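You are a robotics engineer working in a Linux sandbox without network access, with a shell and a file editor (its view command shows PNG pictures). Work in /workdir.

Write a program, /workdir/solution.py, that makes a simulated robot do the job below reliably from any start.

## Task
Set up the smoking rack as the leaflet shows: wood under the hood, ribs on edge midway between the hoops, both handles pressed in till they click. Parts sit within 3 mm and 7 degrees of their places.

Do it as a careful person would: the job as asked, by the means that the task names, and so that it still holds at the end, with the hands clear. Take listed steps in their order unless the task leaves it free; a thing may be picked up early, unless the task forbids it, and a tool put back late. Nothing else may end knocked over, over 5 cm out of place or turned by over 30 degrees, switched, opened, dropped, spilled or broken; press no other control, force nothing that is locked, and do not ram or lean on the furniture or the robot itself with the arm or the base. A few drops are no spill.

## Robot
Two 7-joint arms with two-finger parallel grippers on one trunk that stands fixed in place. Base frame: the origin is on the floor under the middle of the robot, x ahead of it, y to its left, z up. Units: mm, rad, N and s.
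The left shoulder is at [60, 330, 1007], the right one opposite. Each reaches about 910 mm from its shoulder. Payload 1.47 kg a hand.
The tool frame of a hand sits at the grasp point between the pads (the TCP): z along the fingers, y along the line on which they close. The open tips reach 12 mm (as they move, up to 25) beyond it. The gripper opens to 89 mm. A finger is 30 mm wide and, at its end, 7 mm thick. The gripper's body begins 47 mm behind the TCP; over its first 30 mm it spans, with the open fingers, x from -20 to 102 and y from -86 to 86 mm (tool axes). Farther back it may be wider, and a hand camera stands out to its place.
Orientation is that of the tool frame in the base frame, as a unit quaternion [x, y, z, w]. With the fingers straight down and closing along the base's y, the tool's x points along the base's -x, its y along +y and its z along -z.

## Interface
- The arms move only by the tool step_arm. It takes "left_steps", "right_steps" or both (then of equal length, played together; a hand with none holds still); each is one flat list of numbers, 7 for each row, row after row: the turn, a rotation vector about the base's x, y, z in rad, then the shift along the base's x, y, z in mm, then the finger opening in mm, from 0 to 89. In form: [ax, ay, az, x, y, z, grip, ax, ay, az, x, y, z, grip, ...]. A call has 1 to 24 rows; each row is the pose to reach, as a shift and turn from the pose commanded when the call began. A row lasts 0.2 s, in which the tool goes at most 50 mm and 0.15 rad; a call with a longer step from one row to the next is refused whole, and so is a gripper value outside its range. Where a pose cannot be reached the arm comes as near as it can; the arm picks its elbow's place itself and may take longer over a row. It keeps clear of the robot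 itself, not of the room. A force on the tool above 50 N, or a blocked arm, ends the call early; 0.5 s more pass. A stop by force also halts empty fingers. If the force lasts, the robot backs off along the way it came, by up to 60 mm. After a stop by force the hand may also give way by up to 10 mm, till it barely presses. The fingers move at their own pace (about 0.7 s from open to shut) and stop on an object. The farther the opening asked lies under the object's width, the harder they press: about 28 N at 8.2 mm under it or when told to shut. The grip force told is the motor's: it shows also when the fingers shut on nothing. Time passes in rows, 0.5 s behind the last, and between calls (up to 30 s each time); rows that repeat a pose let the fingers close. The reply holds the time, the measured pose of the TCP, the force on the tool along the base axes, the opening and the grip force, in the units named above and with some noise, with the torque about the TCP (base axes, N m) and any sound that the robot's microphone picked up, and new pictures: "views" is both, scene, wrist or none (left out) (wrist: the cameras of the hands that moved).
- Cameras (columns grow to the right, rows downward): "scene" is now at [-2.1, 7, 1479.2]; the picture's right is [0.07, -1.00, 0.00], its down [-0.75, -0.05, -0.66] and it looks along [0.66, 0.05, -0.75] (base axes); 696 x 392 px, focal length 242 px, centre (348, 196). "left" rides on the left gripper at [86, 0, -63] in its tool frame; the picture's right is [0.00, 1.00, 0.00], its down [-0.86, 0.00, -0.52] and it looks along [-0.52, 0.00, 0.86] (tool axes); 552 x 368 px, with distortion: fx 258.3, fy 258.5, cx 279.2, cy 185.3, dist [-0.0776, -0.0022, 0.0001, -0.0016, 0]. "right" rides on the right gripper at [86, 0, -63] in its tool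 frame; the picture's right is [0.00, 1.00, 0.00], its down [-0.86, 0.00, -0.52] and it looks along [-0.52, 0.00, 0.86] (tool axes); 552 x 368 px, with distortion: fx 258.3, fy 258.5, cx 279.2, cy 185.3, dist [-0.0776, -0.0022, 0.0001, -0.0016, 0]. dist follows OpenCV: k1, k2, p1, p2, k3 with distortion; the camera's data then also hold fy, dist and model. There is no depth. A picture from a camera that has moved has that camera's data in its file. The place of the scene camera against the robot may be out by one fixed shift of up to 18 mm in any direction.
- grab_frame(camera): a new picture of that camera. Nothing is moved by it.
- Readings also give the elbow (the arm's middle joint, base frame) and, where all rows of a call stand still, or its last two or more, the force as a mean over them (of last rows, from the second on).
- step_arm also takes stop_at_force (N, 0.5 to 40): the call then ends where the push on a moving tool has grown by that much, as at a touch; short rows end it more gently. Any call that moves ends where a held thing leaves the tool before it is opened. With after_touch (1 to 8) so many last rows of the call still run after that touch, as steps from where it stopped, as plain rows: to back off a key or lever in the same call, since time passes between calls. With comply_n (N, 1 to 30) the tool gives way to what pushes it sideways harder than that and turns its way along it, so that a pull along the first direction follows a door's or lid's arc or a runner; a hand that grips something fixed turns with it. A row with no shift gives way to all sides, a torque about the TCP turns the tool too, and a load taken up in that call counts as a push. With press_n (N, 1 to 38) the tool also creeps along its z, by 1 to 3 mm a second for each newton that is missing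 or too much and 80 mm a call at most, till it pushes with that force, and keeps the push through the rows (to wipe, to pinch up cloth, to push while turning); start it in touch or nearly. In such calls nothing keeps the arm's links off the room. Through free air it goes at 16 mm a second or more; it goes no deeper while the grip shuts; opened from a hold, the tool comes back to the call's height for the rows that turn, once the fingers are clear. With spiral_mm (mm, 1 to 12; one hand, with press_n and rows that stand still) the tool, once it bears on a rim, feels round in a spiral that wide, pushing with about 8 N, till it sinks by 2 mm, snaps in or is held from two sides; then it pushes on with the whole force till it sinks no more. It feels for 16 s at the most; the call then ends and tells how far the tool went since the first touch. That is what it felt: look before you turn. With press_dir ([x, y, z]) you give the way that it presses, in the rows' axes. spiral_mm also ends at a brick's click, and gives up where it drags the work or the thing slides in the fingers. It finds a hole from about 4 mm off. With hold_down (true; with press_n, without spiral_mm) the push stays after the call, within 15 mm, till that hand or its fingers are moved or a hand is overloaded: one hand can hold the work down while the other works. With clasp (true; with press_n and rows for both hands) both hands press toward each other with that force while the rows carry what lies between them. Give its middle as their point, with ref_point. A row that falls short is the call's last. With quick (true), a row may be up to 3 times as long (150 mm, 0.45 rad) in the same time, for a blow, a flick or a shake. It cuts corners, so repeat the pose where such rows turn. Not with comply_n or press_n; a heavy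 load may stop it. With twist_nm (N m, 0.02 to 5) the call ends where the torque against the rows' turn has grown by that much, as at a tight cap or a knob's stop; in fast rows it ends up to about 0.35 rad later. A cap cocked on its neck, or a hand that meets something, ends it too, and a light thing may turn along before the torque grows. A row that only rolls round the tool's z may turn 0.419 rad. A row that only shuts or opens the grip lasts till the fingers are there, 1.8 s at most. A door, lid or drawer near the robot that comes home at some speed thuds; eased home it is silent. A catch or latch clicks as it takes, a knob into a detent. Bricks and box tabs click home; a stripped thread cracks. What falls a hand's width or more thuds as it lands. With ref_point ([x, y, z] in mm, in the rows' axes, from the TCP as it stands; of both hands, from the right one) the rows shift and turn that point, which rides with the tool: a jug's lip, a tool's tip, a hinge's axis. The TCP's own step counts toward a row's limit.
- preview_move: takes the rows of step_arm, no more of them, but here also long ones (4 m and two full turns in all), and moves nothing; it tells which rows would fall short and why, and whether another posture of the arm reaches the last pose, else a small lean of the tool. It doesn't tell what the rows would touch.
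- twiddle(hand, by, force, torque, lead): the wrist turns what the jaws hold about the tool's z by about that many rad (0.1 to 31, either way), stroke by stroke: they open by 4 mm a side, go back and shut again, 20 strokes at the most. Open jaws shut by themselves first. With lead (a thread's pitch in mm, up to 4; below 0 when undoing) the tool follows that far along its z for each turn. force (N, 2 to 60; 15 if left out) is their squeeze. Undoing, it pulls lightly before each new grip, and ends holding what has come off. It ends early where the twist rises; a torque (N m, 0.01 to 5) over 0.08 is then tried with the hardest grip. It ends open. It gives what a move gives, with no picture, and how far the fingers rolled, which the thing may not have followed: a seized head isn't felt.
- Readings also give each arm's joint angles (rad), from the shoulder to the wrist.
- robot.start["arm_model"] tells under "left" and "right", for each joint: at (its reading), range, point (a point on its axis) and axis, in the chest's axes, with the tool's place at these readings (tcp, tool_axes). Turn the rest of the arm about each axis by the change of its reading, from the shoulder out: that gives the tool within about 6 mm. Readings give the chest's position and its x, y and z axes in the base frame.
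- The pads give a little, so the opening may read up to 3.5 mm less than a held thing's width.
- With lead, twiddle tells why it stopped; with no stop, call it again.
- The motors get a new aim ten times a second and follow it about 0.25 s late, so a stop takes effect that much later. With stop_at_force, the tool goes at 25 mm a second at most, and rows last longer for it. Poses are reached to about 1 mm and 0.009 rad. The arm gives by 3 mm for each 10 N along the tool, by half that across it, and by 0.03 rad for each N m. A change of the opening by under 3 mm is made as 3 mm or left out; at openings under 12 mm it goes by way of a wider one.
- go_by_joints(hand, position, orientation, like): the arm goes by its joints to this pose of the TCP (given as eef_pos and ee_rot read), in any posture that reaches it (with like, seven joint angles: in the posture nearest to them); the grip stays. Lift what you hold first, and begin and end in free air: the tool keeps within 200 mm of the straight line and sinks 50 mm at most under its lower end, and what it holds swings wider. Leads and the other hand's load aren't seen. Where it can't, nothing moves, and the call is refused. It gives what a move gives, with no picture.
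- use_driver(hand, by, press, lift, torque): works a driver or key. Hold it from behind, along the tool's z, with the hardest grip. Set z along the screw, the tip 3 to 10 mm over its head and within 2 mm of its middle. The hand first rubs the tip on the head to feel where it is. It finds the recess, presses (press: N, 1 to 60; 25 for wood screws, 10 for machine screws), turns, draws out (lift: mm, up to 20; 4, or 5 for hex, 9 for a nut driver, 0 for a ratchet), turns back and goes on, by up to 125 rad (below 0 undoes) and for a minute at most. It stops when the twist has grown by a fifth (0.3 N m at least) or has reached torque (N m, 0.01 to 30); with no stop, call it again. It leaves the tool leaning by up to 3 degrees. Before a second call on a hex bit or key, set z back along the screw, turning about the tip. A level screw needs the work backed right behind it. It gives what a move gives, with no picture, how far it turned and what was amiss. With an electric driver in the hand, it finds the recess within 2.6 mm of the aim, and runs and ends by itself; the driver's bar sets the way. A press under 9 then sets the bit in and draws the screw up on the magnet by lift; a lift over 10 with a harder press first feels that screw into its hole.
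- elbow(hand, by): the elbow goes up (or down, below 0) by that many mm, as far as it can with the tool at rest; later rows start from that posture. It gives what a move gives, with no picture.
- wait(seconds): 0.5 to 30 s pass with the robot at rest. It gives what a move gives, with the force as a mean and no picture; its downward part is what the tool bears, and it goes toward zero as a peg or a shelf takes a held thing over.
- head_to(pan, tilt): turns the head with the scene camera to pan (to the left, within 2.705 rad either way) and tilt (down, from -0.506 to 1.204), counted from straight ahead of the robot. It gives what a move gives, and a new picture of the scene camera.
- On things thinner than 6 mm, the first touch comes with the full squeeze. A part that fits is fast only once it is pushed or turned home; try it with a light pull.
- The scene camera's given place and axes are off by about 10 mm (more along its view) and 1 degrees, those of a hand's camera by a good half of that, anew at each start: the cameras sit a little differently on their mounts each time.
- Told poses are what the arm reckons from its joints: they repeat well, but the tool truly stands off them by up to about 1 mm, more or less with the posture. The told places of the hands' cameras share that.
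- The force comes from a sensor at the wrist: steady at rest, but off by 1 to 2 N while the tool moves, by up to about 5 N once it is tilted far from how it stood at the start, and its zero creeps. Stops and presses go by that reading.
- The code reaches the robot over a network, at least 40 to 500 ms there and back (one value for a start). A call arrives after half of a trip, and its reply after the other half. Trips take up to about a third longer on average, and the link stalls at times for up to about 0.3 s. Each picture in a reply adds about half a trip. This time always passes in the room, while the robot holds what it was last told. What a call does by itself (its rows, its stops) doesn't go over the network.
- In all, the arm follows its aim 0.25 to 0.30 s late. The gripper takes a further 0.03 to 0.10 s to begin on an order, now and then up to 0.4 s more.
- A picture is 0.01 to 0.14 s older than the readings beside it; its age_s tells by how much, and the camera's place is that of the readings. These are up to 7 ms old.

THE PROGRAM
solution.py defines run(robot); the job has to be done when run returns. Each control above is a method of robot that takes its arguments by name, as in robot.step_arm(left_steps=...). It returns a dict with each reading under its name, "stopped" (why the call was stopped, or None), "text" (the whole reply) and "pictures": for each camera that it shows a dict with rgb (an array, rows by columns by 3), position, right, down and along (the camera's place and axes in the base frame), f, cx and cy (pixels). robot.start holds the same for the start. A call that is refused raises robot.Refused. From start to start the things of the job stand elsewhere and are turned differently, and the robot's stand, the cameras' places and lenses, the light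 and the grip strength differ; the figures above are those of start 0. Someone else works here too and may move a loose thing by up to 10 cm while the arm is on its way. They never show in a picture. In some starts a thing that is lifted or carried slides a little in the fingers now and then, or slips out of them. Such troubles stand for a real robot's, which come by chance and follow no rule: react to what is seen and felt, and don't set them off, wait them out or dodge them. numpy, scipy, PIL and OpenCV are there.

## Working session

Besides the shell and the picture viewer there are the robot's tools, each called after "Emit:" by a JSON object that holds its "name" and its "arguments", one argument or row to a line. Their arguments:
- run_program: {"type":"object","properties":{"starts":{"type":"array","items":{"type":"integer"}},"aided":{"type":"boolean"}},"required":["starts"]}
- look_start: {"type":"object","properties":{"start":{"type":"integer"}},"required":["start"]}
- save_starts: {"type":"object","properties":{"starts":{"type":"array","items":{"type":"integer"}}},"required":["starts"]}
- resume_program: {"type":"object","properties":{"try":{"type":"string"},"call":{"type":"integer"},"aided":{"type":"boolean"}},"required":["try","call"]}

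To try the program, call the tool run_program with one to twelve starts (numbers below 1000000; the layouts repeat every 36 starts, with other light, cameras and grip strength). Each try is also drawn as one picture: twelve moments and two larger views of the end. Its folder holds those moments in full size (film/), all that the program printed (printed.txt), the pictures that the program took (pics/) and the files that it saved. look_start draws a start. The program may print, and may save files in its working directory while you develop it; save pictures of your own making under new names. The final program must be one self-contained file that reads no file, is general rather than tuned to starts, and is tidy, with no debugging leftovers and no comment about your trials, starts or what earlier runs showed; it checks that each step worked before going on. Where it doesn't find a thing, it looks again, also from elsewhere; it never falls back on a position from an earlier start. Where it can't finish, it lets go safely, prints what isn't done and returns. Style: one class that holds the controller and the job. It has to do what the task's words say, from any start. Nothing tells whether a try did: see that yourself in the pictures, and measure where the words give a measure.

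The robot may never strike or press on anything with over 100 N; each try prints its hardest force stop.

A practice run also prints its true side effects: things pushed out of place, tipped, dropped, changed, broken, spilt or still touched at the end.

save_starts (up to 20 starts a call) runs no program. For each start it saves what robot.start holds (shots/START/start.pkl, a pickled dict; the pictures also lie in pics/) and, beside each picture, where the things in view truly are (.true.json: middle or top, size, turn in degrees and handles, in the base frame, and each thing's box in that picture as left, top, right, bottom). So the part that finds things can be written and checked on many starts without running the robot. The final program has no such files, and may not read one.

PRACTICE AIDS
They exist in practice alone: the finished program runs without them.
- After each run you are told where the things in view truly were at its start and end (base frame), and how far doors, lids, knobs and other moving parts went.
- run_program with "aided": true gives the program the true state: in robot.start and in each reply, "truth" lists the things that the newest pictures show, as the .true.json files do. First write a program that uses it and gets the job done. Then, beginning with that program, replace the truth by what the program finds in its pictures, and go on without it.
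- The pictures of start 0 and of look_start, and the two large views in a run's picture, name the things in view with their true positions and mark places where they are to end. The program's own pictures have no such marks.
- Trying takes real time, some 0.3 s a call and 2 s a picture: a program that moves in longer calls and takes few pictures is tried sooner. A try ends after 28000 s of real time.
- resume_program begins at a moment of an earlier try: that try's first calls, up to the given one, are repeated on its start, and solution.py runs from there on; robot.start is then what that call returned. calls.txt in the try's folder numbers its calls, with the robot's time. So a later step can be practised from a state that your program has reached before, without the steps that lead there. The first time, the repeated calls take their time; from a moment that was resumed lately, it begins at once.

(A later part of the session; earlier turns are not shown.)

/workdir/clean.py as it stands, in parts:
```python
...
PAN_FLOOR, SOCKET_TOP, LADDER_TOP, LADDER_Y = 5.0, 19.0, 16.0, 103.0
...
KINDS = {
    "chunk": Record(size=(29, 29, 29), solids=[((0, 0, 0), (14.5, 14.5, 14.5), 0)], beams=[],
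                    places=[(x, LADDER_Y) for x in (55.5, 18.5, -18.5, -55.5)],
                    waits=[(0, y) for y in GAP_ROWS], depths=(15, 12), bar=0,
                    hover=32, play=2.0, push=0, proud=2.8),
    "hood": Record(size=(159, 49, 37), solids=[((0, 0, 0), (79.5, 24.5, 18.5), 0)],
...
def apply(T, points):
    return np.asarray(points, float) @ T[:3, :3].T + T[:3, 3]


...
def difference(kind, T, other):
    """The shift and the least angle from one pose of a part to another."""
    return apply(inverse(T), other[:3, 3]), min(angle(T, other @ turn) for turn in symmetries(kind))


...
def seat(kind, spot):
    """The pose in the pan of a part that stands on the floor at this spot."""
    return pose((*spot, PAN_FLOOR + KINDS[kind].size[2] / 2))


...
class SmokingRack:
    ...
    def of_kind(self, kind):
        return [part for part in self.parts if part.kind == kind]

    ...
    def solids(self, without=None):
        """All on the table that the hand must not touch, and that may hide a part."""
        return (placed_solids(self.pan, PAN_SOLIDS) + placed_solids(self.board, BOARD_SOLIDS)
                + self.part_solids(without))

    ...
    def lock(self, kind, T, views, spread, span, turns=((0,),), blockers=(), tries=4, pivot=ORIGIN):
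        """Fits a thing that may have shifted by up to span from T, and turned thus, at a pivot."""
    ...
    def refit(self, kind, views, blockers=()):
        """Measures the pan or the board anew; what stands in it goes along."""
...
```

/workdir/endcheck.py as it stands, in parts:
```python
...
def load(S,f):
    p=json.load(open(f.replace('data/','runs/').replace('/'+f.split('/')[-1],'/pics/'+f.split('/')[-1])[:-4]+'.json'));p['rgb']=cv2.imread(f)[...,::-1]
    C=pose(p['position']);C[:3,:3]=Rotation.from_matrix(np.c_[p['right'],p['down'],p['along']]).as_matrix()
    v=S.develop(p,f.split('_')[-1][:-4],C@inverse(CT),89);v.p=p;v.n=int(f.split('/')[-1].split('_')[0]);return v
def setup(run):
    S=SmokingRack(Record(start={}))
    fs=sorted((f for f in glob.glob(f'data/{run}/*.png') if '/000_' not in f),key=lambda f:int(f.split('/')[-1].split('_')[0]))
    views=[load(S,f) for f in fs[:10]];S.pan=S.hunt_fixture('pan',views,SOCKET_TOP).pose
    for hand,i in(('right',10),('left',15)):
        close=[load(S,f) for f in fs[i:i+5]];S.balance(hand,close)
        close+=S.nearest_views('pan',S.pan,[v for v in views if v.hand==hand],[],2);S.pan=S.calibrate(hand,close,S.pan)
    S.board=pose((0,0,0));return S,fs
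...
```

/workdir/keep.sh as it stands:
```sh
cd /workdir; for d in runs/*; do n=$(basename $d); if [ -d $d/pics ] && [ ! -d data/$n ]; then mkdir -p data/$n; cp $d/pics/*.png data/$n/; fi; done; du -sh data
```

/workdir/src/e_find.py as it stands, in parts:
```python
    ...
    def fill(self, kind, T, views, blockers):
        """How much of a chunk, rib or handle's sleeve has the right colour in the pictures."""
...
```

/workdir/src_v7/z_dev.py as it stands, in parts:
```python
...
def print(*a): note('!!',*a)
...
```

Emit:
{"name": "run_program", "arguments": {
  "starts": [147,148,149,150,151,152]
}}

```text
start 147: the program ran to its end; ended at 1709 s after 963 calls; force stops 0; side effects: none; picture: runs/045_start147/film.png
truly, at the start (base frame, mm): smoking pan middle [681.0, 59.0, 749.0], turned -91.0 degrees; hickory chunk middle [590.0, -169.0, 764.0], turned -95.0 degrees; hickory chunk middle [546.0, -82.0, 754.0], turned 37.0 degrees; hickory chunk middle [530.0, -333.0, 759.0], turned -72.0 degrees; hickory chunk middle [535.0, -400.0, 754.0], turned 101.0 degrees; smoke hood middle [612.0, 363.0, 768.0], turned 1.0 degrees; wire hoop middle [734.0, 261.0, 775.0], turned -89.0 degrees; wire hoop middle [733.0, 297.0, 775.0], turned -89.0 degrees; wire hoop middle [732.0, 333.0, 775.0], turned -89.0 degrees; wire hoop middle [732.0, 369.0, 775.0], turned -89.0 degrees; wire hoop middle [731.0, 405.0, 775.0], turned -89.0 degrees; rib portion middle [705.0, -165.0, 779.0], turned -86.0 degrees; rib portion middle [707.0, -227.0, 779.0], turned -88.0 degrees; rib portion middle [734.0, -284.0, 779.0], turned 83.0 degrees; rib portion middle [711.0, -351.0, 779.0], turned -92.0 degrees; carrying handle middle [731.0, 447.0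, 794.0], turned -89.0 degrees
truly, at the end (base frame, mm): smoking pan middle [672.0, 62.0, 749.0], turned -92.0 degrees; smoke hood middle [676.0, 165.0, 763.0], turned 88.0 degrees; wire hoop middle [673.0, 80.0, 770.0], turned -92.0 degrees; wire hoop middle [671.0, 36.0, 770.0], turned -92.0 degrees; wire hoop middle [670.0, -8.0, 770.0], turned -91.0 degrees; wire hoop middle [669.0, -52.0, 770.0], turned -91.0 degrees; wire hoop middle [674.0, 124.0, 770.0], turned -91.0 degrees; rib portion middle [671.0, 14.0, 774.0], turned -91.0 degrees; rib portion middle [673.0, 102.0, 774.0], turned -92.0 degrees; rib portion middle [670.0, -30.0, 774.0], turned 88.0 degrees; rib portion middle [671.0, 58.0, 774.0], turned -92.0 degrees; carrying handle middle [677.0, 208.0, 789.0], turned -92.0 degrees; carrying handle middle [668.0, -84.0, 789.0], turned -92.0 degrees; hoop board middle [686.0, 374.0, 752.0], turned -89.0 degrees; rib board middle [668.0, -260.0, 745.0], turned -88.0 degrees
The rack is set up.

start 148: the program ran to its end; ended at 1615 s after 899 calls; force stops 0; side effects: none; picture: runs/045_start148/film.png
truly, at the start (base frame, mm): smoking pan middle [725.0, -8.0, 749.0], turned -89.0 degrees; hickory chunk middle [577.0, -128.0, 754.0], turned 176.0 degrees; hickory chunk middle [583.0, -47.0, 754.0], turned -68.0 degrees; hickory chunk middle [555.0, -320.0, 754.0], turned 86.0 degrees; hickory chunk middle [594.0, -464.0, 760.0], turned -150.0 degrees; smoke hood middle [636.0, 296.0, 768.0], turned 0.0 degrees; wire hoop middle [756.0, 192.0, 775.0], turned -90.0 degrees; wire hoop middle [756.0, 228.0, 775.0], turned -90.0 degrees; wire hoop middle [756.0, 264.0, 775.0], turned -90.0 degrees; wire hoop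 middle [757.0, 300.0, 775.0], turned -90.0 degrees; wire hoop middle [757.0, 336.0, 775.0], turned -90.0 degrees; rib portion middle [767.0, -220.0, 779.0], turned 98.0 degrees; rib portion middle [749.0, -285.0, 779.0], turned -88.0 degrees; rib portion middle [751.0, -347.0, 779.0], turned -90.0 degrees; rib portion middle [753.0, -409.0, 779.0], turned -92.0 degrees; carrying handle middle [757.0, 378.0, 794.0], turned -90.0 degrees
truly, at the end (base frame, mm): smoking pan middle [720.0, -7.0, 749.0], turned -89.0 degrees; smoke hood middle [719.0, 97.0, 763.0], turned -89.0 degrees; wire hoop middle [720.0, -33.0, 770.0], turned -89.0 degrees; wire hoop middle [719.0, 11.0, 770.0], turned -89.0 degrees; wire hoop middle [721.0, -121.0, 770.0], turned -89.0 degrees; wire hoop middle [721.0, -77.0, 770.0], turned -89.0 degrees; wire hoop middle [719.0, 55.0, 770.0], turned -89.0 degrees; rib portion middle [721.0, -99.0, 774.0], turned 91.0 degrees; rib portion middle [720.0, -54.0, 774.0], turned -89.0 degrees; rib portion middle [719.0, 34.0, 774.0], turned -89.0 degrees; rib portion middle [720.0, -10.0, 774.0], turned -89.0 degrees; carrying handle middle [722.0, -153.0, 789.0], turned -89.0 degrees; carrying handle middle [718.0, 139.0, 789.0], turned -89.0 degrees; rib board middle [710.0, -317.0, 745.0], turned -88.0 degrees; hoop board middle [711.0, 306.0, 752.0], turned -90.0 degrees
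chunk: it isn't where it was seen
chunk: it isn't in its place
The rack is set up.

start 149: the program ran to its end; ended at 1424 s after 954 calls; force stops 0; side effects: none; picture: runs/045_start149/film.png
truly, at the start (base frame, mm): smoking pan middle [683.0, -33.0, 749.0], turned -85.0 degrees; hickory chunk middle [542.0, -187.0, 754.0], turned -81.0 degrees; hickory chunk middle [562.0, -93.0, 754.0], turned -94.0 degrees; hickory chunk middle [544.0, -373.0, 759.0], turned -95.0 degrees; hickory chunk middle [808.0, -220.0, 759.0], turned 90.0 degrees; smoke hood middle [548.0, 246.0, 768.0], turned -176.0 degrees; wire hoop middle [685.0, 163.0, 775.0], turned -85.0 degrees; wire hoop middle [682.0, 199.0, 775.0], turned -85.0 degrees; wire hoop middle [679.0, 234.0, 775.0], turned -85.0 degrees; wire hoop middle [676.0, 270.0, 775.0], turned -85.0 degrees; wire hoop middle [673.0, 306.0, 775.0], turned -85.0 degrees; rib portion middle [715.0, -259.0, 779.0], turned -83.0 degrees; rib portion middle [720.0, -321.0, 779.0], turned -85.0 degrees; rib portion middle [667.0, -430.0, 779.0], turned -119.0 degrees; rib portion middle [784.0, -448.0, 779.0], turned -48.0 degrees; carrying handle middle [669.0, 348.0, 794.0], turned -85.0 degrees
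truly, at the end (base frame, mm): smoking pan middle [677.0, -32.0, 749.0], turned -85.0 degrees; smoke hood middle [668.0, 71.0, 763.0], turned -85.0 degrees; wire hoop middle [686.0, -145.0, 770.0], turned -85.0 degrees; wire hoop middle [683.0, -101.0, 770.0], turned -85.0 degrees; wire hoop middle [675.0, -14.0, 770.0], turned -85.0 degrees; wire hoop middle [679.0, -58.0, 770.0], turned -85.0 degrees; wire hoop middle [672.0, 30.0, 770.0], turned -85.0 degrees; rib portion middle [677.0, -36.0, 774.0], turned -85.0 degrees; rib portion middle [673.0, 8.0, 774.0], turned -85.0 degrees; rib portion middle [681.0, -79.0, 774.0], turned -85.0 degrees; rib portion middle [683.0, -124.0, 774.0], turned -85.0 degrees; carrying handle middle [665.0, 114.0, 789.0], turned -85.0 degrees; carrying handle middle [689.0, -177.0, 789.0], turned -85.0 degrees; rib board middle [683.0, -355.0, 745.0], turned -85.0 degrees; hoop board middle [630.0, 272.0, 752.0], turned -85.0 degrees
chunk: it slipped out
The rack is set up.

start 150: the program ran to its end; ended at 1325 s after 923 calls; force stops 0; side effects: none; picture: runs/045_start150/film.png
truly, at the start (base frame, mm): smoking pan middle [701.0, -20.0, 749.0], turned 93.0 degrees; hickory chunk middle [506.0, -279.0, 754.0], turned 123.0 degrees; hickory chunk middle [532.0, -197.0, 760.0], turned -45.0 degrees; hickory chunk middle [560.0, -385.0, 764.0], turned -68.0 degrees; hickory chunk middle [546.0, -457.0, 764.0], turned 67.0 degrees; smoke hood middle [559.0, 276.0, 768.0], turned 30.0 degrees; wire hoop middle [698.0, 182.0, 775.0], turned -90.0 degrees; wire hoop middle [698.0, 218.0, 775.0], turned -90.0 degrees; wire hoop middle [697.0, 254.0, 775.0], turned -90.0 degrees; wire hoop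 middle [697.0, 290.0, 775.0], turned -90.0 degrees; wire hoop middle [697.0, 326.0, 775.0], turned -90.0 degrees; rib portion middle [699.0, -243.0, 779.0], turned -87.0 degrees; rib portion middle [760.0, -296.0, 779.0], turned -102.0 degrees; rib portion middle [701.0, -366.0, 779.0], turned -91.0 degrees; rib portion middle [719.0, -427.0, 779.0], turned -114.0 degrees; carrying handle middle [697.0, 368.0, 794.0], turned -90.0 degrees
truly, at the end (base frame, mm): smoking pan middle [692.0, -19.0, 749.0], turned 95.0 degrees; smoke hood middle [702.0, -123.0, 763.0], turned 94.0 degrees; wire hoop middle [687.0, 51.0, 770.0], turned -85.0 degrees; wire hoop middle [698.0, -80.0, 770.0], turned -85.0 degrees; wire hoop middle [690.0, 7.0, 770.0], turned -85.0 degrees; wire hoop middle [694.0, -37.0, 770.0], turned -85.0 degrees; wire hoop middle [683.0, 95.0, 770.0], turned -85.0 degrees; rib portion middle [689.0, 29.0, 774.0], turned -85.0 degrees; rib portion middle [693.0, -15.0, 774.0], turned -85.0 degrees; rib portion middle [685.0, 72.0, 774.0], turned -85.0 degrees; rib portion middle [696.0, -58.0, 774.0], turned -85.0 degrees; carrying handle middle [681.0, 127.0, 789.0], turned -85.0 degrees; carrying handle middle [705.0, -164.0, 789.0], turned -85.0 degrees; rib board middle [660.0, -336.0, 745.0], turned -89.0 degrees; hoop board middle [652.0, 296.0, 752.0], turned -90.0 degrees
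The rack is set up.

start 151: the program ran to its end; ended at 1702 s after 926 calls; force stops 0; side effects: none; picture: runs/045_start151/film.png
truly, at the start (base frame, mm): smoking pan middle [704.0, 43.0, 749.0], turned -85.0 degrees; hickory chunk middle [553.0, -243.0, 759.0], turned -72.0 degrees; hickory chunk middle [570.0, -123.0, 754.0], turned -162.0 degrees; hickory chunk middle [625.0, -315.0, 764.0], turned -78.0 degrees; hickory chunk middle [572.0, -417.0, 759.0], turned -142.0 degrees; smoke hood middle [568.0, 334.0, 768.0], turned 3.0 degrees; wire hoop middle [695.0, 237.0, 775.0], turned -87.0 degrees; wire hoop middle [693.0, 273.0, 775.0], turned -87.0 degrees; wire hoop middle [690.0, 309.0, 775.0], turned -87.0 degrees; wire hoop middle [688.0, 345.0, 775.0], turned -87.0 degrees; wire hoop middle [686.0, 381.0, 775.0], turned -87.0 degrees; rib portion middle [728.0, -181.0, 779.0], turned -83.0 degrees; rib portion middle [734.0, -243.0, 779.0], turned -85.0 degrees; rib portion middle [785.0, -305.0, 779.0], turned 79.0 degrees; rib portion middle [745.0, -366.0, 779.0], turned -89.0 degrees; carrying handle middle [684.0, 423.0, 794.0], turned -87.0 degrees
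truly, at the end (base frame, mm): smoking pan middle [698.0, 44.0, 749.0], turned -86.0 degrees; smoke hood middle [690.0, 147.0, 763.0], turned 94.0 degrees; wire hoop middle [703.0, -26.0, 770.0], turned -85.0 degrees; wire hoop middle [707.0, -70.0, 770.0], turned -86.0 degrees; wire hoop middle [696.0, 62.0, 770.0], turned -86.0 degrees; wire hoop middle [700.0, 18.0, 770.0], turned -86.0 degrees; wire hoop middle [693.0, 106.0, 770.0], turned -85.0 degrees; rib portion middle [702.0, -4.0, 774.0], turned -86.0 degrees; rib portion middle [698.0, 39.0, 774.0], turned -85.0 degrees; rib portion middle [705.0, -48.0, 774.0], turned 94.0 degrees; rib portion middle [695.0, 83.0, 774.0], turned -85.0 degrees; carrying handle middle [687.0, 190.0, 789.0], turned -86.0 degrees; carrying handle middle [709.0, -102.0, 789.0], turned -86.0 degrees; hoop board middle [642.0, 348.0, 752.0], turned -87.0 degrees; rib board middle [697.0, -277.0, 745.0], turned -85.0 degrees
chunk: it isn't where it was seen
The rack is set up.

start 152: the program ran to its end; ended at 1719 s after 965 calls; force stops 0; side effects: none; picture: runs/045_start152/film.png
truly, at the start (base frame, mm): smoking pan middle [723.0, -19.0, 749.0], turned -98.0 degrees; hickory chunk middle [566.0, -162.0, 754.0], turned 13.0 degrees; hickory chunk middle [564.0, -86.0, 754.0], turned 141.0 degrees; hickory chunk middle [593.0, -469.0, 760.0], turned 112.0 degrees; hickory chunk middle [806.0, -293.0, 754.0], turned -75.0 degrees; smoke hood middle [621.0, 307.0, 768.0], turned -9.0 degrees; wire hoop middle [724.0, 186.0, 775.0], turned -99.0 degrees; wire hoop middle [729.0, 222.0, 775.0], turned -99.0 degrees; wire hoop middle [735.0, 257.0, 775.0], turned -99.0 degrees; wire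 hoop middle [740.0, 293.0, 775.0], turned -99.0 degrees; wire hoop middle [746.0, 329.0, 775.0], turned -99.0 degrees; rib portion middle [570.0, -225.0, 779.0], turned 110.0 degrees; rib portion middle [693.0, -298.0, 779.0], turned -96.0 degrees; rib portion middle [687.0, -360.0, 779.0], turned -98.0 degrees; rib portion middle [681.0, -422.0, 779.0], turned -100.0 degrees; carrying handle middle [752.0, 370.0, 794.0], turned -99.0 degrees
truly, at the end (base frame, mm): smoking pan middle [717.0, -17.0, 749.0], turned -98.0 degrees; smoke hood middle [732.0, 86.0, 763.0], turned -98.0 degrees; wire hoop middle [713.0, -42.0, 770.0], turned -98.0 degrees; wire hoop middle [720.0, 1.0, 770.0], turned -98.0 degrees; wire hoop middle [707.0, -86.0, 770.0], turned -98.0 degrees; wire hoop middle [701.0, -129.0, 770.0], turned -98.0 degrees; wire hoop middle [726.0, 45.0, 770.0], turned -98.0 degrees; rib portion middle [705.0, -107.0, 774.0], turned 82.0 degrees; rib portion middle [722.0, 24.0, 774.0], turned -98.0 degrees; rib portion middle [717.0, -20.0, 774.0], turned -99.0 degrees; rib portion middle [710.0, -64.0, 774.0], turned -98.0 degrees; carrying handle middle [739.0, 128.0, 789.0], turned -98.0 degrees; carrying handle middle [696.0, -161.0, 789.0], turned -98.0 degrees; rib board middle [650.0, -325.0, 745.0], turned -96.0 degrees; hoop board middle [696.0, 306.0, 752.0], turned -99.0 degrees
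rib: it isn't in its place
The rack is set up.
```

```bash
cd /workdir && sh keep.sh && md5sum solution.py && ls runs/045_start147 && cat endcheck.py && python3 endcheck.py '045_start*'; cat woodcheck.py
```

```text
3.4G	data
09d82d605c01e1f7d3df0e59e679fcbb  solution.py
calls.txt
film
film.png
pics
printed.txt
solution.py
"""Measures the end state of unaided runs from their own pictures."""
from dw import *
import json
CT=np.eye(4);CT[:3,:3]=Rotation.from_matrix(np.c_[(0,1,0),(-.856,0,-.517),(-.517,0,.856)]).as_matrix();CT[:3,3]=CAMERA
def load(S,f):
    p=json.load(open(f.replace('data/','runs/').replace('/'+f.split('/')[-1],'/pics/'+f.split('/')[-1])[:-4]+'.json'));p['rgb']=cv2.imread(f)[...,::-1]
    C=pose(p['position']);C[:3,:3]=Rotation.from_matrix(np.c_[p['right'],p['down'],p['along']]).as_matrix()
    v=S.develop(p,f.split('_')[-1][:-4],C@inverse(CT),89);v.p=p;v.n=int(f.split('/')[-1].split('_')[0]);return v
def setup(run):
    S=SmokingRack(Record(start={}))
    fs=sorted((f for f in glob.glob(f'data/{run}/*.png') if '/000_' not in f),key=lambda f:int(f.split('/')[-1].split('_')[0]))
    views=[load(S,f) for f in fs[:10]];S.pan=S.hunt_fixture('pan',views,SOCKET_TOP).pose
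    for hand,i in(('right',10),('left',15)):
        close=[load(S,f) for f in fs[i:i+5]];S.balance(hand,close)
        close+=S.nearest_views('pan',S.pan,[v for v in views if v.hand==hand],[],2);S.pan=S.calibrate(hand,close,S.pan)
    S.board=pose((0,0,0));return S,fs
if __name__=='__main__':
  for d in sorted(glob.glob('data/'+sys.argv[1])):
    S,fs=setup(d[5:]);V=[load(S,f) for f in fs[-14:]];print(d,flush=True)
    for kind in KINDS:
        for q,spot in zip(S.of_kind(kind),KINDS[kind].places):
            if kind!='chunk': q.spot=spot;q.pose=S.pan@seat(kind,spot)
    f=S.lock('pan',S.pan,V[:4],(5,5,.3,.03,.03,2),(12,6,0),blockers=S.part_solids());S.pan=f.pose
    for q in S.parts:
        if q.spot: q.pose=S.pan@seat(q.kind,q.spot)
    out=[]
    for i in range(0,14,2):
        vs=V[i:i+2];S.refit('pan',vs);kind='hood' if i==0 else 'rib' if i<10 else 'handle'
        q=min(S.of_kind(kind),key=lambda q:abs(q.pose[1,3]-np.mean([v.told[1,3] for v in vs])))
        S.locate(q,vs);sh,t=difference(kind,S.pan@seat(kind,q.spot),q.pose);out.append('%s%d %s %.1f'%(kind[:2],q.spot[1],sh,t))
    print('  pan',S.pan[:2,3],' | '.join(out),flush=True)
data/045_start147
  pan [672.1  61.6] ho103 [ 0.6  0.6 -0.5] 0.2 | ri40 [ 0.2 -0.2  0.2] 0.2 | ri-4 [-0.7  0.3  0.2] 0.2 | ri-92 [0.1 0.1 0.2] 0.2 | ri-48 [-0.   0.3  0.1] 0.4 | ha146 [-0.2 -0.  -0.2] 0.8 | ha-146 [ 0.1  0.1 -0.1] 0.3
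data/045_start148
  pan [719.1  -6. ] ho103 [ 0.8  1.  -0.9] 0.4 | ri-4 [0.4 0.3 0.5] 0.6 | ri-92 [ 0.1 -0.4 -0. ] 0.4 | ri-48 [0.1 0.9 0.3] 0.3 | ri40 [-0.3  0.4  0.3] 0.3 | ha146 [-0.   0.  -0.1] 0.9 | ha-146 [ 0.1 -0.2 -0.6] 0.4
data/045_start149
  pan [676.6 -31.6] ho103 [ 0.1  0.2 -0.9] 0.3 | ri-92 [-0.8 -0.6 -0. ] 0.3 | ri-48 [ 0.3  0.4 -0.1] 0.3 | ri40 [-0.1  0.1 -0.6] 0.1 | ri-4 [-0.3 -0.7  0.3] 0.1 | ha-146 [ 0.2 -0.1 -0. ] 0.0 | ha146 [-0.   0.2 -0.4] 1.0
data/045_start150
  pan [692.5 -18.4] ho103 [-0.5  1.3 -0.8] 0.4 | ri40 [-0.  -0.1 -0.3] 0.2 | ri-4 [-0.5  0.4 -0.1] 0.2 | ri-48 [-0.2 -0.1  0.6] 0.6 | ri-92 [0.4 0.8 0.8] 0.2 | ha146 [ 0.1  0.3 -0.4] 0.4 | ha-146 [-0.1  0.1  0.2] 0.3
data/045_start151
  pan [697.5  43.2] ho103 [ 0.2  0.9 -0.6] 0.2 | ri40 [ 0.9 -0.8 -0.1] 0.6 | ri-4 [ 0.4 -0.7  0.4] 0.6 | ri-92 [ 0.4 -0.6 -0.1] 0.1 | ri-48 [ 0.5 -0.2  0.1] 0.2 | ha146 [-0.2 -0.2  0.1] 0.9 | ha-146 [-0.  -0.  -0.2] 0.2
data/045_start152
  pan [716.5 -15.9] ho103 [-0.2  0.9 -1.1] 0.2 | ri-92 [ 1.1  0.9 -0.1] 0.1 | ri40 [-0.4  0.3 -0.2] 0.1 | ri-48 [0.3 0.  0.1] 0.1 | ri-4 [0.3 0.1 0.2] 0.1 | ha146 [ 0.1 -0.1 -0.2] 0.6 | ha-146 [-0.  -0.1 -0.1] 0.2
from endcheck import *
tiles=[]
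for d in sorted(glob.glob('data/'+sys.argv[1])):
    S,fs=setup(d[5:]);L=apply(S.pan,(0,LADDER_Y,0));pairs=[];prev=None
    for f in fs[20:130]:
        p=json.load(open(f.replace('data/','runs/').replace('/'+f.split('/')[-1],'/pics/'+f.split('/')[-1])[:-4]+'.json'))
        ok=p['along'][2]<-.99 and abs(p['position'][2]-963)<8 and np.hypot(*(np.array(p['position'])-L)[:2])<130
        if ok and prev: pairs.append((prev,f));prev=None
        else: prev=f if ok else None
    for pr in pairs[::-1]:
        vs=[load(S,f) for f in pr]
        if np.mean([S.fill('chunk',S.pan@seat('chunk',s),vs,[]) for s in KINDS['chunk'].places])>.3: break
    for q,spot in zip(S.of_kind('chunk'),KINDS['chunk'].places): q.spot=spot;q.pose=S.pan@seat('chunk',spot)
    S.refit('pan',vs);out=[]
    for q in S.of_kind('chunk'):
        S.locate(q,vs)
        if q.pose is None: out.append('LOST');continue
        sh,t=difference('chunk',S.pan@seat('chunk',q.spot),q.pose);out.append('%s %.1f'%(sh,t))
    print(d,vs[0].n,' | '.join(out),flush=True)
    cv2.imwrite('/tmp/wood_%s.png'%d[-3:],draw(S,vs[1],[(None,S.pan@pose((0,LADDER_Y,20)))],s=1.5,box=260,text=d[-3:]))
```

View /workdir/runs/045_start149/film.png

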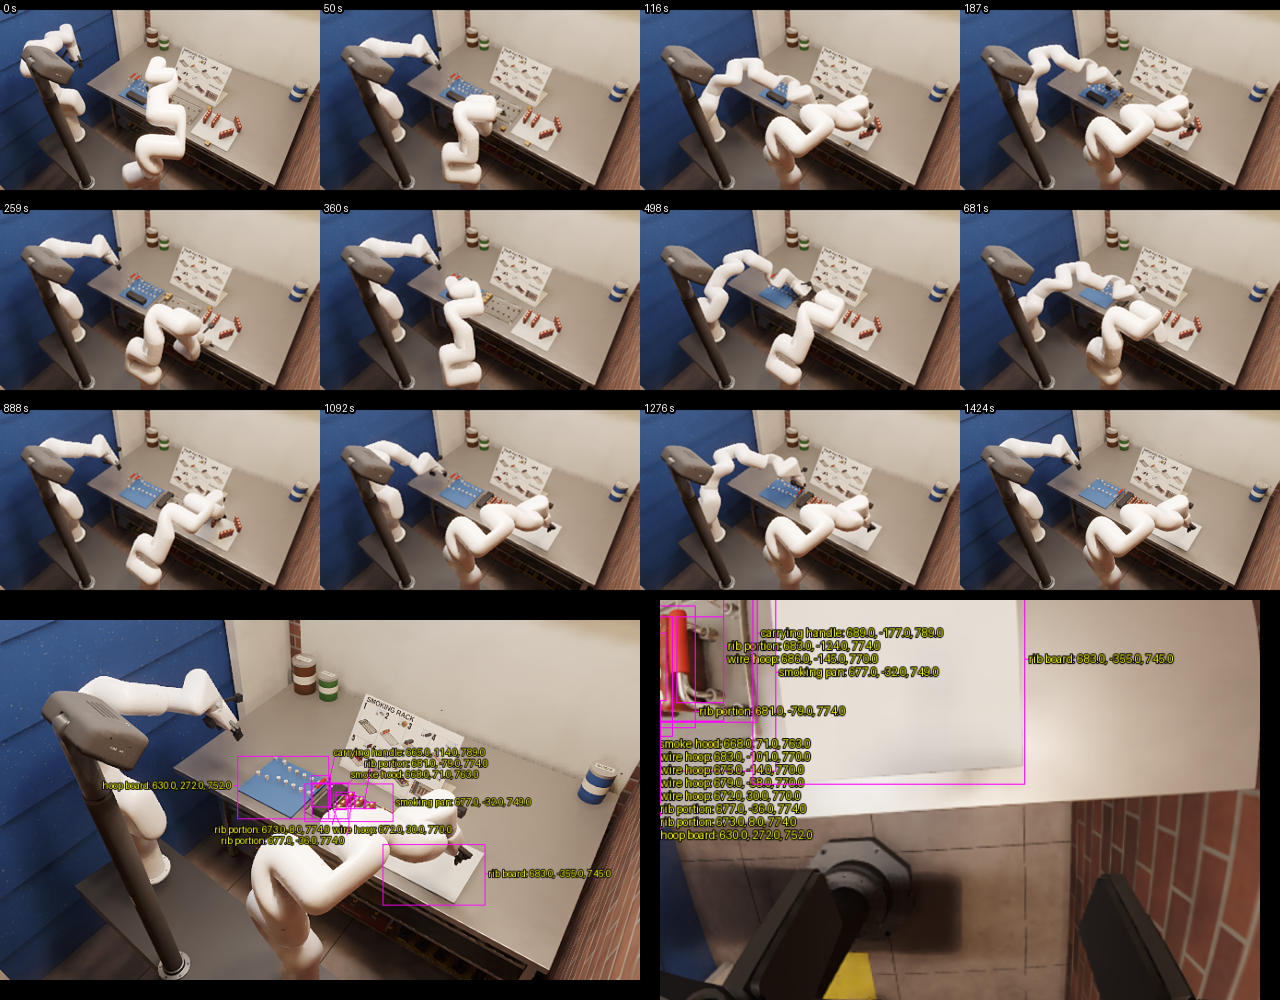

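```bash
cd /workdir && rm -rf src_v7 && mv src_v7b src_v7 && diff -r src src_v7 && cp solution.py solution_v7.py && python3 woodcheck.py '045_start*' && python3 - <<'E'
import cv2,numpy as np
ims=[cv2.imread(f'/tmp/wood_{n}.png') for n in range(147,153)]
cv2.imwrite('/workdir/m1.png',np.vstack([np.hstack(ims[:3]),np.hstack(ims[3:])]))
E
for d in runs/045_*; do echo $d; grep -o -i -E "thud[a-z]*|snap[a-z]*|pop[a-z]*|crack[a-z]*|click[a-z]*" $d/calls.txt | sort | uniq -c; done; head -5 runs/045_start149/calls.txt; df -h /workdir | tail -1
```

```text
data/045_start147 240 [ 0.   0.7 -1.6] 0.1 | [ 1.3 -0.2 -1.7] 0.2 | [-1.4  1.  -1.2] 0.5 | [ 1.1  1.  -1.4] 0.5
data/045_start148 254 [ 0.7 -1.4 -1. ] 0.5 | [ 0.6 -0.5 -0.8] 0.4 | [-1. -0. -1.] 0.6 | [-1.   0.5 -1.3] 1.3
data/045_start149 263 LOST | [-0.1 -0.7 -0.9] 0.1 | [ 0.9  0.2 -0.9] 0.1 | [ 0.5  0.7 -0.8] 0.6
data/045_start150 231 [ 0.4  1.2 -2. ] 0.3 | [ 1.5  0.  -2.4] 0.4 | [-0.8  1.4 -2. ] 0.7 | [-0.8  0.3 -2. ] 0.3
data/045_start151 257 [ 0.5 -0.4 -2.3] 0.5 | [-0.   0.3 -1.1] 0.6 | [ 0.  -1.1 -1.6] 0.2 | [-1.1  0.2 -1.3] 0.2
data/045_start152 231 [-0.  -0.3 -9.3] 24.2 | [ 0.4  0.1 -1.1] 0.2 | [-0.5 -0.  -1. ] 0.1 | [ 0.3 -0.5 -0.7] 0.2
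runs/045_start147
runs/045_start148
runs/045_start149
runs/045_start150
runs/045_start151
runs/045_start152
1 3.9 s go_by_joints
2 7.3 s go_by_joints
3 8.6 s go_by_joints
4 8.7 s grab_frame
5 10.4 s go_by_joints
/dev/vda        252G   13G   69G  16% /
```

View /workdir/m1.png

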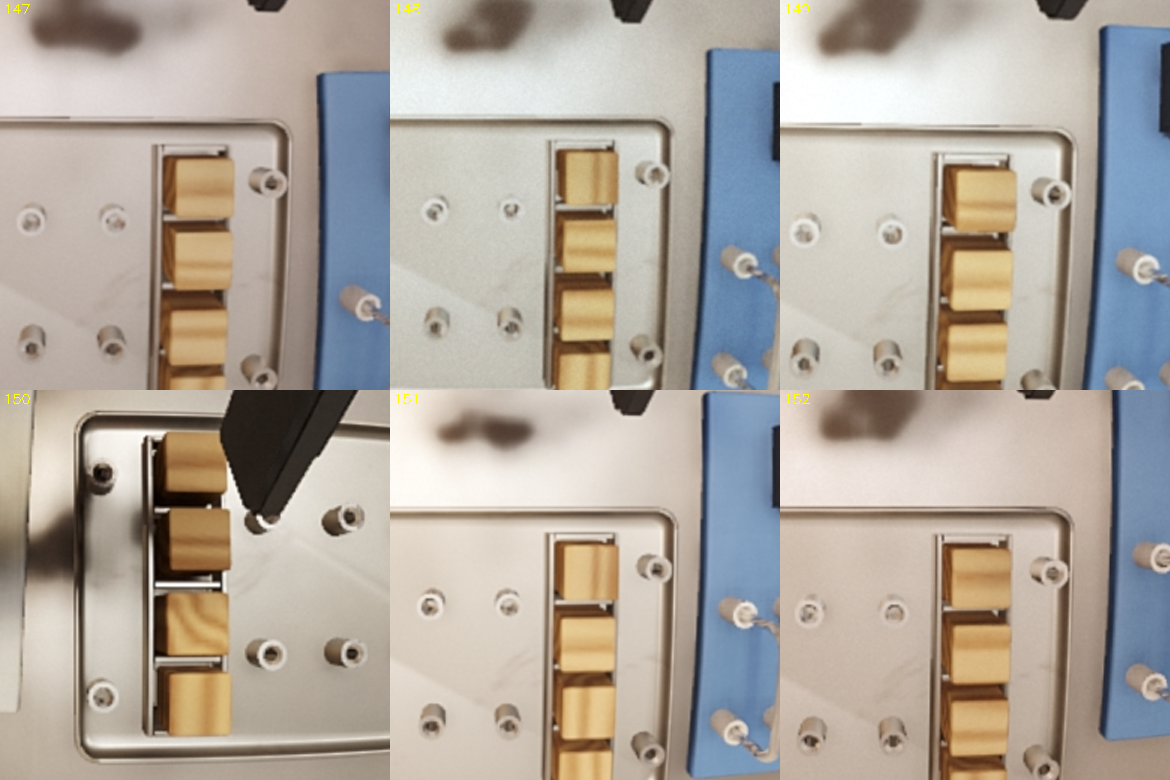

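```bash
cd /workdir && cat > woodcheck2.py <<'E'
from endcheck import *
for d in sorted(glob.glob('data/'+sys.argv[1])):
    S,fs=setup(d[5:]);L=apply(S.pan,(0,LADDER_Y,0));pairs=[];prev=None
    for f in fs[20:130]:
        p=json.load(open(f.replace('data/','runs/').replace('/'+f.split('/')[-1],'/pics/'+f.split('/')[-1])[:-4]+'.json'))
        ok=p['along'][2]<-.99 and abs(p['position'][2]-963)<8 and np.hypot(*(np.array(p['position'])-L)[:2])<130
        if ok and prev: pairs.append((prev,f));prev=None
        else: prev=f if ok else None
    print(d)
    for pr in pairs:
        vs=[load(S,f) for f in pr];there=[S.fill('chunk',S.pan@seat('chunk',s),vs,[])>.5 for s in KINDS['chunk'].places]
        if not any(there): continue
        for q,spot,t in zip(S.of_kind('chunk'),KINDS['chunk'].places,there): q.spot=spot;q.pose=S.pan@seat('chunk',spot) if t else None
        S.refit('pan',vs);out=[]
        for q in S.of_kind('chunk'):
            if q.pose is None: out.append('-');continue
            f=S.lock('chunk',q.pose,vs,(9,9,1,.03,.03,25),(4.5,4.5,0),[[-4],[0],[4]],S.solids(q));sh,t=difference('chunk',S.pan@seat('chunk',q.spot),f.pose);out.append('%s %.1f s%.2f v%.1f'%(sh,t,f.score,f.seen))
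        print('  ',vs[0].n,' | '.join(out),flush=True)
E
python3 woodcheck2.py 045_start149 & python3 woodcheck2.py 045_start152 > /tmp/b.txt; wait; cat /tmp/b.txt
```

```text
data/045_start149
   101 [ 0.7  0.8 -1.5] 0.4 s0.78 v1.3 | - | - | -
   129 [ 0.4  0.5 -1.4] 0.0 s0.80 v1.3 | - | - | -
   168 [-0.   0.5 -1.2] 0.2 s0.81 v1.3 | [ 0.3 -0.3 -0.9] 0.0 s0.76 v1.3 | - | -
   217 [ 0.   0.5 -0.5] 0.6 s0.74 v1.3 | [-0.1 -0.5 -0.5] 0.3 s0.61 v1.3 | [ 1.1  0.2 -0.9] 0.3 s0.60 v1.2 | -
   263 [ 0.  -0.1 -0. ] 0.7 s0.29 v0.1 | [-0.2 -0.7 -0.7] 0.1 s0.57 v1.3 | [ 0.8  0.2 -0.7] 0.1 s0.61 v1.3 | [ 0.4  0.7 -0.6] 0.7 s0.66 v1.2
data/045_start152
   106 [ 1.1  0.8 -1.4] 0.1 s0.78 v1.2 | - | - | -
   144 [ 0.8  0.8 -0.8] 0.3 s0.71 v1.3 | [ 0.5  0.3 -1.1] 0.3 s0.71 v1.2 | - | -
   190 [ 1.2  0.8 -0.8] 0.4 s0.71 v1.3 | [ 0.4  0.2 -0.7] 0.3 s0.60 v1.3 | [-0.4  0.  -0.8] 0.0 s0.72 v1.2 | -
   231 [ 0.1  0.5 -0.2] 1.3 s0.55 v0.4 | [ 0.3  0.1 -1. ] 0.3 s0.58 v1.3 | [-0.5 -0.  -0.8] 0.1 s0.62 v1.3 | [ 0.2 -0.5 -0.6] 0.1 s0.61 v1.2
```

Emit:
{"name": "run_program", "arguments": {
  "starts": [153,154,155,156,157,158]
}}

```text
start 153: the program ran to its end; ended at 1429 s after 943 calls; force stops 0; side effects: none; picture: runs/046_start153/film.png
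truly, at the start (base frame, mm): smoking pan middle [716.0, 51.0, 749.0], turned -89.0 degrees; hickory chunk middle [674.0, -170.0, 764.0], turned -136.0 degrees; hickory chunk middle [568.0, -186.0, 759.0], turned -106.0 degrees; hickory chunk middle [706.0, -446.0, 754.0], turned -49.0 degrees; hickory chunk middle [762.0, -408.0, 759.0], turned -117.0 degrees; smoke hood middle [612.0, 358.0, 768.0], turned -2.0 degrees; wire hoop middle [729.0, 251.0, 775.0], turned -92.0 degrees; wire hoop middle [730.0, 287.0, 775.0], turned -92.0 degrees; wire hoop middle [731.0, 323.0, 775.0], turned -92.0 degrees; wire hoop middle [732.0, 359.0, 775.0], turned -92.0 degrees; wire hoop middle [733.0, 395.0, 775.0], turned -92.0 degrees; rib portion middle [573.0, -84.0, 769.0], turned 150.0 degrees; rib portion middle [761.0, -216.0, 779.0], turned -100.0 degrees; rib portion middle [758.0, -305.0, 779.0], turned 83.0 degrees; rib portion middle [747.0, -353.0, 779.0], turned -94.0 degrees; carrying handle middle [734.0, 437.0, 794.0], turned -92.0 degrees
truly, at the end (base frame, mm): smoking pan middle [707.0, 53.0, 749.0], turned -90.0 degrees; smoke hood middle [708.0, 157.0, 763.0], turned -90.0 degrees; wire hoop middle [708.0, -61.0, 770.0], turned -90.0 degrees; wire hoop middle [708.0, 71.0, 770.0], turned -90.0 degrees; wire hoop middle [708.0, 27.0, 770.0], turned -90.0 degrees; wire hoop middle [708.0, -17.0, 770.0], turned -89.0 degrees; wire hoop middle [707.0, 115.0, 770.0], turned -90.0 degrees; rib portion middle [707.0, -40.0, 774.0], turned 90.0 degrees; rib portion middle [709.0, 4.0, 774.0], turned -90.0 degrees; rib portion middle [707.0, 49.0, 774.0], turned 90.0 degrees; rib portion middle [708.0, 93.0, 774.0], turned -90.0 degrees; carrying handle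 middle [708.0, 199.0, 789.0], turned -90.0 degrees; carrying handle middle [708.0, -93.0, 789.0], turned -90.0 degrees; hoop board middle [687.0, 366.0, 752.0], turned -92.0 degrees; rib board middle [707.0, -260.0, 745.0], turned -90.0 degrees
The rack is set up.

start 154: the program ran to its end; ended at 1429 s after 1009 calls; force stops 0; side effects: none; picture: runs/046_start154/film.png
truly, at the start (base frame, mm): smoking pan middle [689.0, -41.0, 749.0], turned -90.0 degrees; hickory chunk middle [537.0, -68.0, 754.0], turned -10.0 degrees; hickory chunk middle [540.0, -207.0, 759.0], turned -57.0 degrees; hickory chunk middle [523.0, -501.0, 754.0], turned -17.0 degrees; smoke hood middle [588.0, 257.0, 768.0], turned 0.0 degrees; wire hoop middle [708.0, 153.0, 775.0], turned -90.0 degrees; wire hoop middle [708.0, 189.0, 775.0], turned -90.0 degrees; wire hoop middle [708.0, 225.0, 775.0], turned -90.0 degrees; wire hoop middle [708.0, 261.0, 775.0], turned -90.0 degrees; wire hoop middle [708.0, 297.0, 775.0], turned -90.0 degrees; rib portion middle [738.0, -245.0, 779.0], turned -88.0 degrees; rib portion middle [703.0, -325.0, 779.0], turned -90.0 degrees; rib portion middle [703.0, -387.0, 779.0], turned -92.0 degrees; rib portion middle [703.0, -449.0, 779.0], turned -94.0 degrees; carrying handle middle [708.0, 339.0, 794.0], turned -90.0 degrees; carrying handle middle [708.0, 383.0, 794.0], turned -90.0 degrees
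truly, at the end (base frame, mm): smoking pan middle [682.0, -39.0, 749.0], turned -90.0 degrees; smoke hood middle [683.0, 64.0, 763.0], turned 90.0 degrees; wire hoop middle [682.0, -109.0, 770.0], turned -90.0 degrees; wire hoop middle [682.0, -65.0, 770.0], turned -90.0 degrees; wire hoop middle [682.0, -21.0, 770.0], turned -90.0 degrees; wire hoop middle [681.0, -153.0, 770.0], turned -90.0 degrees; wire hoop middle [683.0, 23.0, 770.0], turned -90.0 degrees; rib portion middle [682.0, -88.0, 774.0], turned -91.0 degrees; rib portion middle [682.0, 1.0, 774.0], turned -91.0 degrees; rib portion middle [683.0, -43.0, 774.0], turned -90.0 degrees; rib portion middle [682.0, -131.0, 774.0], turned -91.0 degrees; carrying handle middle [684.0, 107.0, 789.0], turned -90.0 degrees; carrying handle middle [681.0, -185.0, 789.0], turned -90.0 degrees; rib board middle [663.0, -356.0, 745.0], turned -90.0 degrees; hoop board middle [663.0, 267.0, 752.0], turned -90.0 degrees
hood: the arm was stopped on its way: stopped in row 2 (left hand): the held thing left the tool; the commanded pose is now the measured one
The rack is set up.

start 155: the program ran to its end; ended at 1415 s after 918 calls; force stops 0; side effects: none; picture: runs/046_start155/film.png
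truly, at the start (base frame, mm): smoking pan middle [708.0, 61.0, 749.0], turned -88.0 degrees; hickory chunk middle [562.0, -183.0, 764.0], turned -94.0 degrees; hickory chunk middle [537.0, -231.0, 754.0], turned -86.0 degrees; hickory chunk middle [691.0, -403.0, 759.0], turned 70.0 degrees; hickory chunk middle [830.0, -308.0, 754.0], turned 168.0 degrees; smoke hood middle [581.0, 353.0, 768.0], turned 4.0 degrees; wire hoop middle [709.0, 258.0, 775.0], turned -86.0 degrees; wire hoop middle [706.0, 294.0, 775.0], turned -86.0 degrees; wire hoop middle [704.0, 330.0, 775.0], turned -86.0 degrees; wire hoop middle [701.0, 366.0, 775.0], turned -86.0 degrees; wire hoop middle [699.0, 402.0, 775.0], turned -86.0 degrees; rib portion middle [709.0, -158.0, 779.0], turned -84.0 degrees; rib portion middle [713.0, -220.0, 779.0], turned -86.0 degrees; rib portion middle [718.0, -281.0, 779.0], turned -88.0 degrees; rib portion middle [722.0, -343.0, 779.0], turned -90.0 degrees; carrying handle middle [696.0, 444.0, 794.0], turned -86.0 degrees
truly, at the end (base frame, mm): smoking pan middle [699.0, 63.0, 749.0], turned -89.0 degrees; smoke hood middle [696.0, 166.0, 763.0], turned 92.0 degrees; wire hoop middle [700.0, 37.0, 770.0], turned -88.0 degrees; wire hoop middle [699.0, 81.0, 770.0], turned -89.0 degrees; wire hoop middle [702.0, -51.0, 770.0], turned -88.0 degrees; wire hoop middle [701.0, -7.0, 770.0], turned -89.0 degrees; wire hoop middle [698.0, 125.0, 770.0], turned -88.0 degrees; rib portion middle [702.0, -29.0, 774.0], turned -88.0 degrees; rib portion middle [702.0, 15.0, 774.0], turned -89.0 degrees; rib portion middle [699.0, 59.0, 774.0], turned -89.0 degrees; rib portion middle [697.0, 104.0, 774.0], turned -88.0 degrees; carrying handle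 middle [696.0, 209.0, 789.0], turned -88.0 degrees; carrying handle middle [703.0, -83.0, 789.0], turned -89.0 degrees; hoop board middle [655.0, 368.0, 752.0], turned -86.0 degrees; rib board middle [676.0, -253.0, 745.0], turned -86.0 degrees
The rack is set up.

start 156: the program ran to its end; ended at 1676 s after 944 calls; force stops 0; side effects: none; picture: runs/046_start156/film.png
truly, at the start (base frame, mm): smoking pan middle [690.0, -139.0, 749.0], turned -97.0 degrees; hickory chunk middle [520.0, -352.0, 764.0], turned -82.0 degrees; hickory chunk middle [554.0, -191.0, 754.0], turned 150.0 degrees; hickory chunk middle [484.0, -513.0, 759.0], turned 85.0 degrees; hickory chunk middle [735.0, -563.0, 764.0], turned -11.0 degrees; smoke hood middle [615.0, 174.0, 768.0], turned -5.0 degrees; wire hoop middle [726.0, 60.0, 775.0], turned -95.0 degrees; wire hoop middle [729.0, 96.0, 775.0], turned -95.0 degrees; wire hoop middle [732.0, 131.0, 775.0], turned -95.0 degrees; wire hoop middle [736.0, 167.0, 775.0], turned -95.0 degrees; wire hoop middle [739.0, 203.0, 775.0], turned -95.0 degrees; rib portion middle [679.0, -362.0, 779.0], turned -95.0 degrees; rib portion middle [672.0, -423.0, 779.0], turned -97.0 degrees; rib portion middle [665.0, -485.0, 779.0], turned -99.0 degrees; rib portion middle [658.0, -546.0, 779.0], turned -101.0 degrees; carrying handle middle [743.0, 245.0, 794.0], turned -95.0 degrees
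truly, at the end (base frame, mm): smoking pan middle [684.0, -138.0, 749.0], turned -97.0 degrees; smoke hood middle [698.0, -36.0, 763.0], turned -98.0 degrees; wire hoop middle [670.0, -252.0, 770.0], turned -97.0 degrees; wire hoop middle [675.0, -208.0, 770.0], turned -97.0 degrees; wire hoop middle [681.0, -164.0, 770.0], turned -98.0 degrees; wire hoop middle [687.0, -120.0, 770.0], turned -98.0 degrees; wire hoop middle [693.0, -77.0, 770.0], turned -97.0 degrees; rib portion middle [689.0, -99.0, 774.0], turned -97.0 degrees; rib portion middle [684.0, -142.0, 774.0], turned -97.0 degrees; rib portion middle [679.0, -186.0, 774.0], turned -98.0 degrees; rib portion middle [672.0, -230.0, 774.0], turned -98.0 degrees; carrying handle middle [666.0, -283.0, 789.0], turned -97.0 degrees; carrying handle middle [704.0, 6.0, 789.0], turned -97.0 degrees; rib board middle [629.0, -449.0, 745.0], turned -97.0 degrees; hoop board middle [691.0, 177.0, 752.0], turned -95.0 degrees
The rack is set up.

start 157: the program ran to its end; ended at 1298 s after 908 calls; force stops 0; side effects: none; picture: runs/046_start157/film.png
truly, at the start (base frame, mm): smoking pan middle [668.0, -3.0, 749.0], turned -86.0 degrees; hickory chunk middle [541.0, -92.0, 754.0], turned 164.0 degrees; hickory chunk middle [545.0, -308.0, 764.0], turned -100.0 degrees; hickory chunk middle [517.0, -432.0, 754.0], turned 90.0 degrees; hickory chunk middle [661.0, -468.0, 754.0], turned 91.0 degrees; smoke hood middle [572.0, 310.0, 768.0], turned -2.0 degrees; wire hoop middle [689.0, 203.0, 775.0], turned -92.0 degrees; wire hoop middle [690.0, 239.0, 775.0], turned -92.0 degrees; wire hoop middle [691.0, 275.0, 775.0], turned -92.0 degrees; wire hoop middle [692.0,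 311.0, 775.0], turned -92.0 degrees; wire hoop middle [693.0, 347.0, 775.0], turned -92.0 degrees; rib portion middle [683.0, -204.0, 779.0], turned 79.0 degrees; rib portion middle [703.0, -285.0, 779.0], turned -86.0 degrees; rib portion middle [707.0, -347.0, 779.0], turned -88.0 degrees; rib portion middle [712.0, -409.0, 779.0], turned -90.0 degrees; carrying handle middle [694.0, 389.0, 794.0], turned -92.0 degrees
truly, at the end (base frame, mm): smoking pan middle [662.0, -2.0, 749.0], turned -86.0 degrees; smoke hood middle [654.0, 101.0, 763.0], turned -85.0 degrees; wire hoop middle [671.0, -115.0, 770.0], turned -85.0 degrees; wire hoop middle [664.0, -28.0, 770.0], turned -86.0 degrees; wire hoop middle [661.0, 16.0, 770.0], turned -86.0 degrees; wire hoop middle [668.0, -71.0, 770.0], turned -86.0 degrees; wire hoop middle [658.0, 60.0, 770.0], turned -85.0 degrees; rib portion middle [670.0, -94.0, 774.0], turned 94.0 degrees; rib portion middle [666.0, -50.0, 774.0], turned -86.0 degrees; rib portion middle [663.0, -7.0, 774.0], turned -86.0 degrees; rib portion middle [659.0, 37.0, 774.0], turned -86.0 degrees; carrying handle middle [673.0, -147.0, 789.0], turned -86.0 degrees; carrying handle middle [652.0, 144.0, 789.0], turned -86.0 degrees; hoop board middle [647.0, 318.0, 752.0], turned -92.0 degrees; rib board middle [665.0, -319.0, 745.0], turned -86.0 degrees
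The rack is set up.

start 158: the program ran to its end; ended at 1509 s after 956 calls; force stops 0; side effects: none; picture: runs/046_start158/film.png
truly, at the start (base frame, mm): smoking pan middle [699.0, -30.0, 749.0], turned -93.0 degrees; hickory chunk middle [547.0, -58.0, 754.0], turned -26.0 degrees; hickory chunk middle [527.0, -265.0, 760.0], turned -32.0 degrees; hickory chunk middle [794.0, -391.0, 759.0], turned 82.0 degrees; hickory chunk middle [801.0, -241.0, 754.0], turned 92.0 degrees; smoke hood middle [624.0, 278.0, 768.0], turned -4.0 degrees; wire hoop middle [737.0, 166.0, 775.0], turned -94.0 degrees; wire hoop middle [739.0, 202.0, 775.0], turned -94.0 degrees; wire hoop middle [742.0, 238.0, 775.0], turned -94.0 degrees; wire hoop middle [744.0, 274.0, 775.0], turned -94.0 degrees; wire hoop middle [746.0, 310.0, 775.0], turned -94.0 degrees; rib portion middle [704.0, -256.0, 779.0], turned -92.0 degrees; rib portion middle [700.0, -317.0, 779.0], turned -94.0 degrees; rib portion middle [696.0, -379.0, 779.0], turned -96.0 degrees; rib portion middle [692.0, -441.0, 779.0], turned -98.0 degrees; carrying handle middle [749.0, 352.0, 794.0], turned -94.0 degrees
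truly, at the end (base frame, mm): smoking pan middle [692.0, -28.0, 749.0], turned -93.0 degrees; smoke hood middle [697.0, 75.0, 763.0], turned -93.0 degrees; wire hoop middle [688.0, -98.0, 770.0], turned -93.0 degrees; wire hoop middle [690.0, -54.0, 770.0], turned -93.0 degrees; wire hoop middle [693.0, -10.0, 770.0], turned -93.0 degrees; wire hoop middle [686.0, -142.0, 770.0], turned -93.0 degrees; wire hoop middle [695.0, 34.0, 770.0], turned -93.0 degrees; rib portion middle [694.0, 12.0, 774.0], turned -93.0 degrees; rib portion middle [691.0, -32.0, 774.0], turned -93.0 degrees; rib portion middle [689.0, -76.0, 774.0], turned -93.0 degrees; rib portion middle [686.0, -121.0, 774.0], turned -93.0 degrees; carrying handle middle [684.0, -174.0, 789.0], turned -93.0 degrees; carrying handle middle [700.0, 118.0, 789.0], turned -93.0 degrees; rib board middle [658.0, -346.0, 745.0], turned -94.0 degrees; hoop board middle [699.0, 283.0, 752.0], turned -94.0 degrees
The rack is set up.
```

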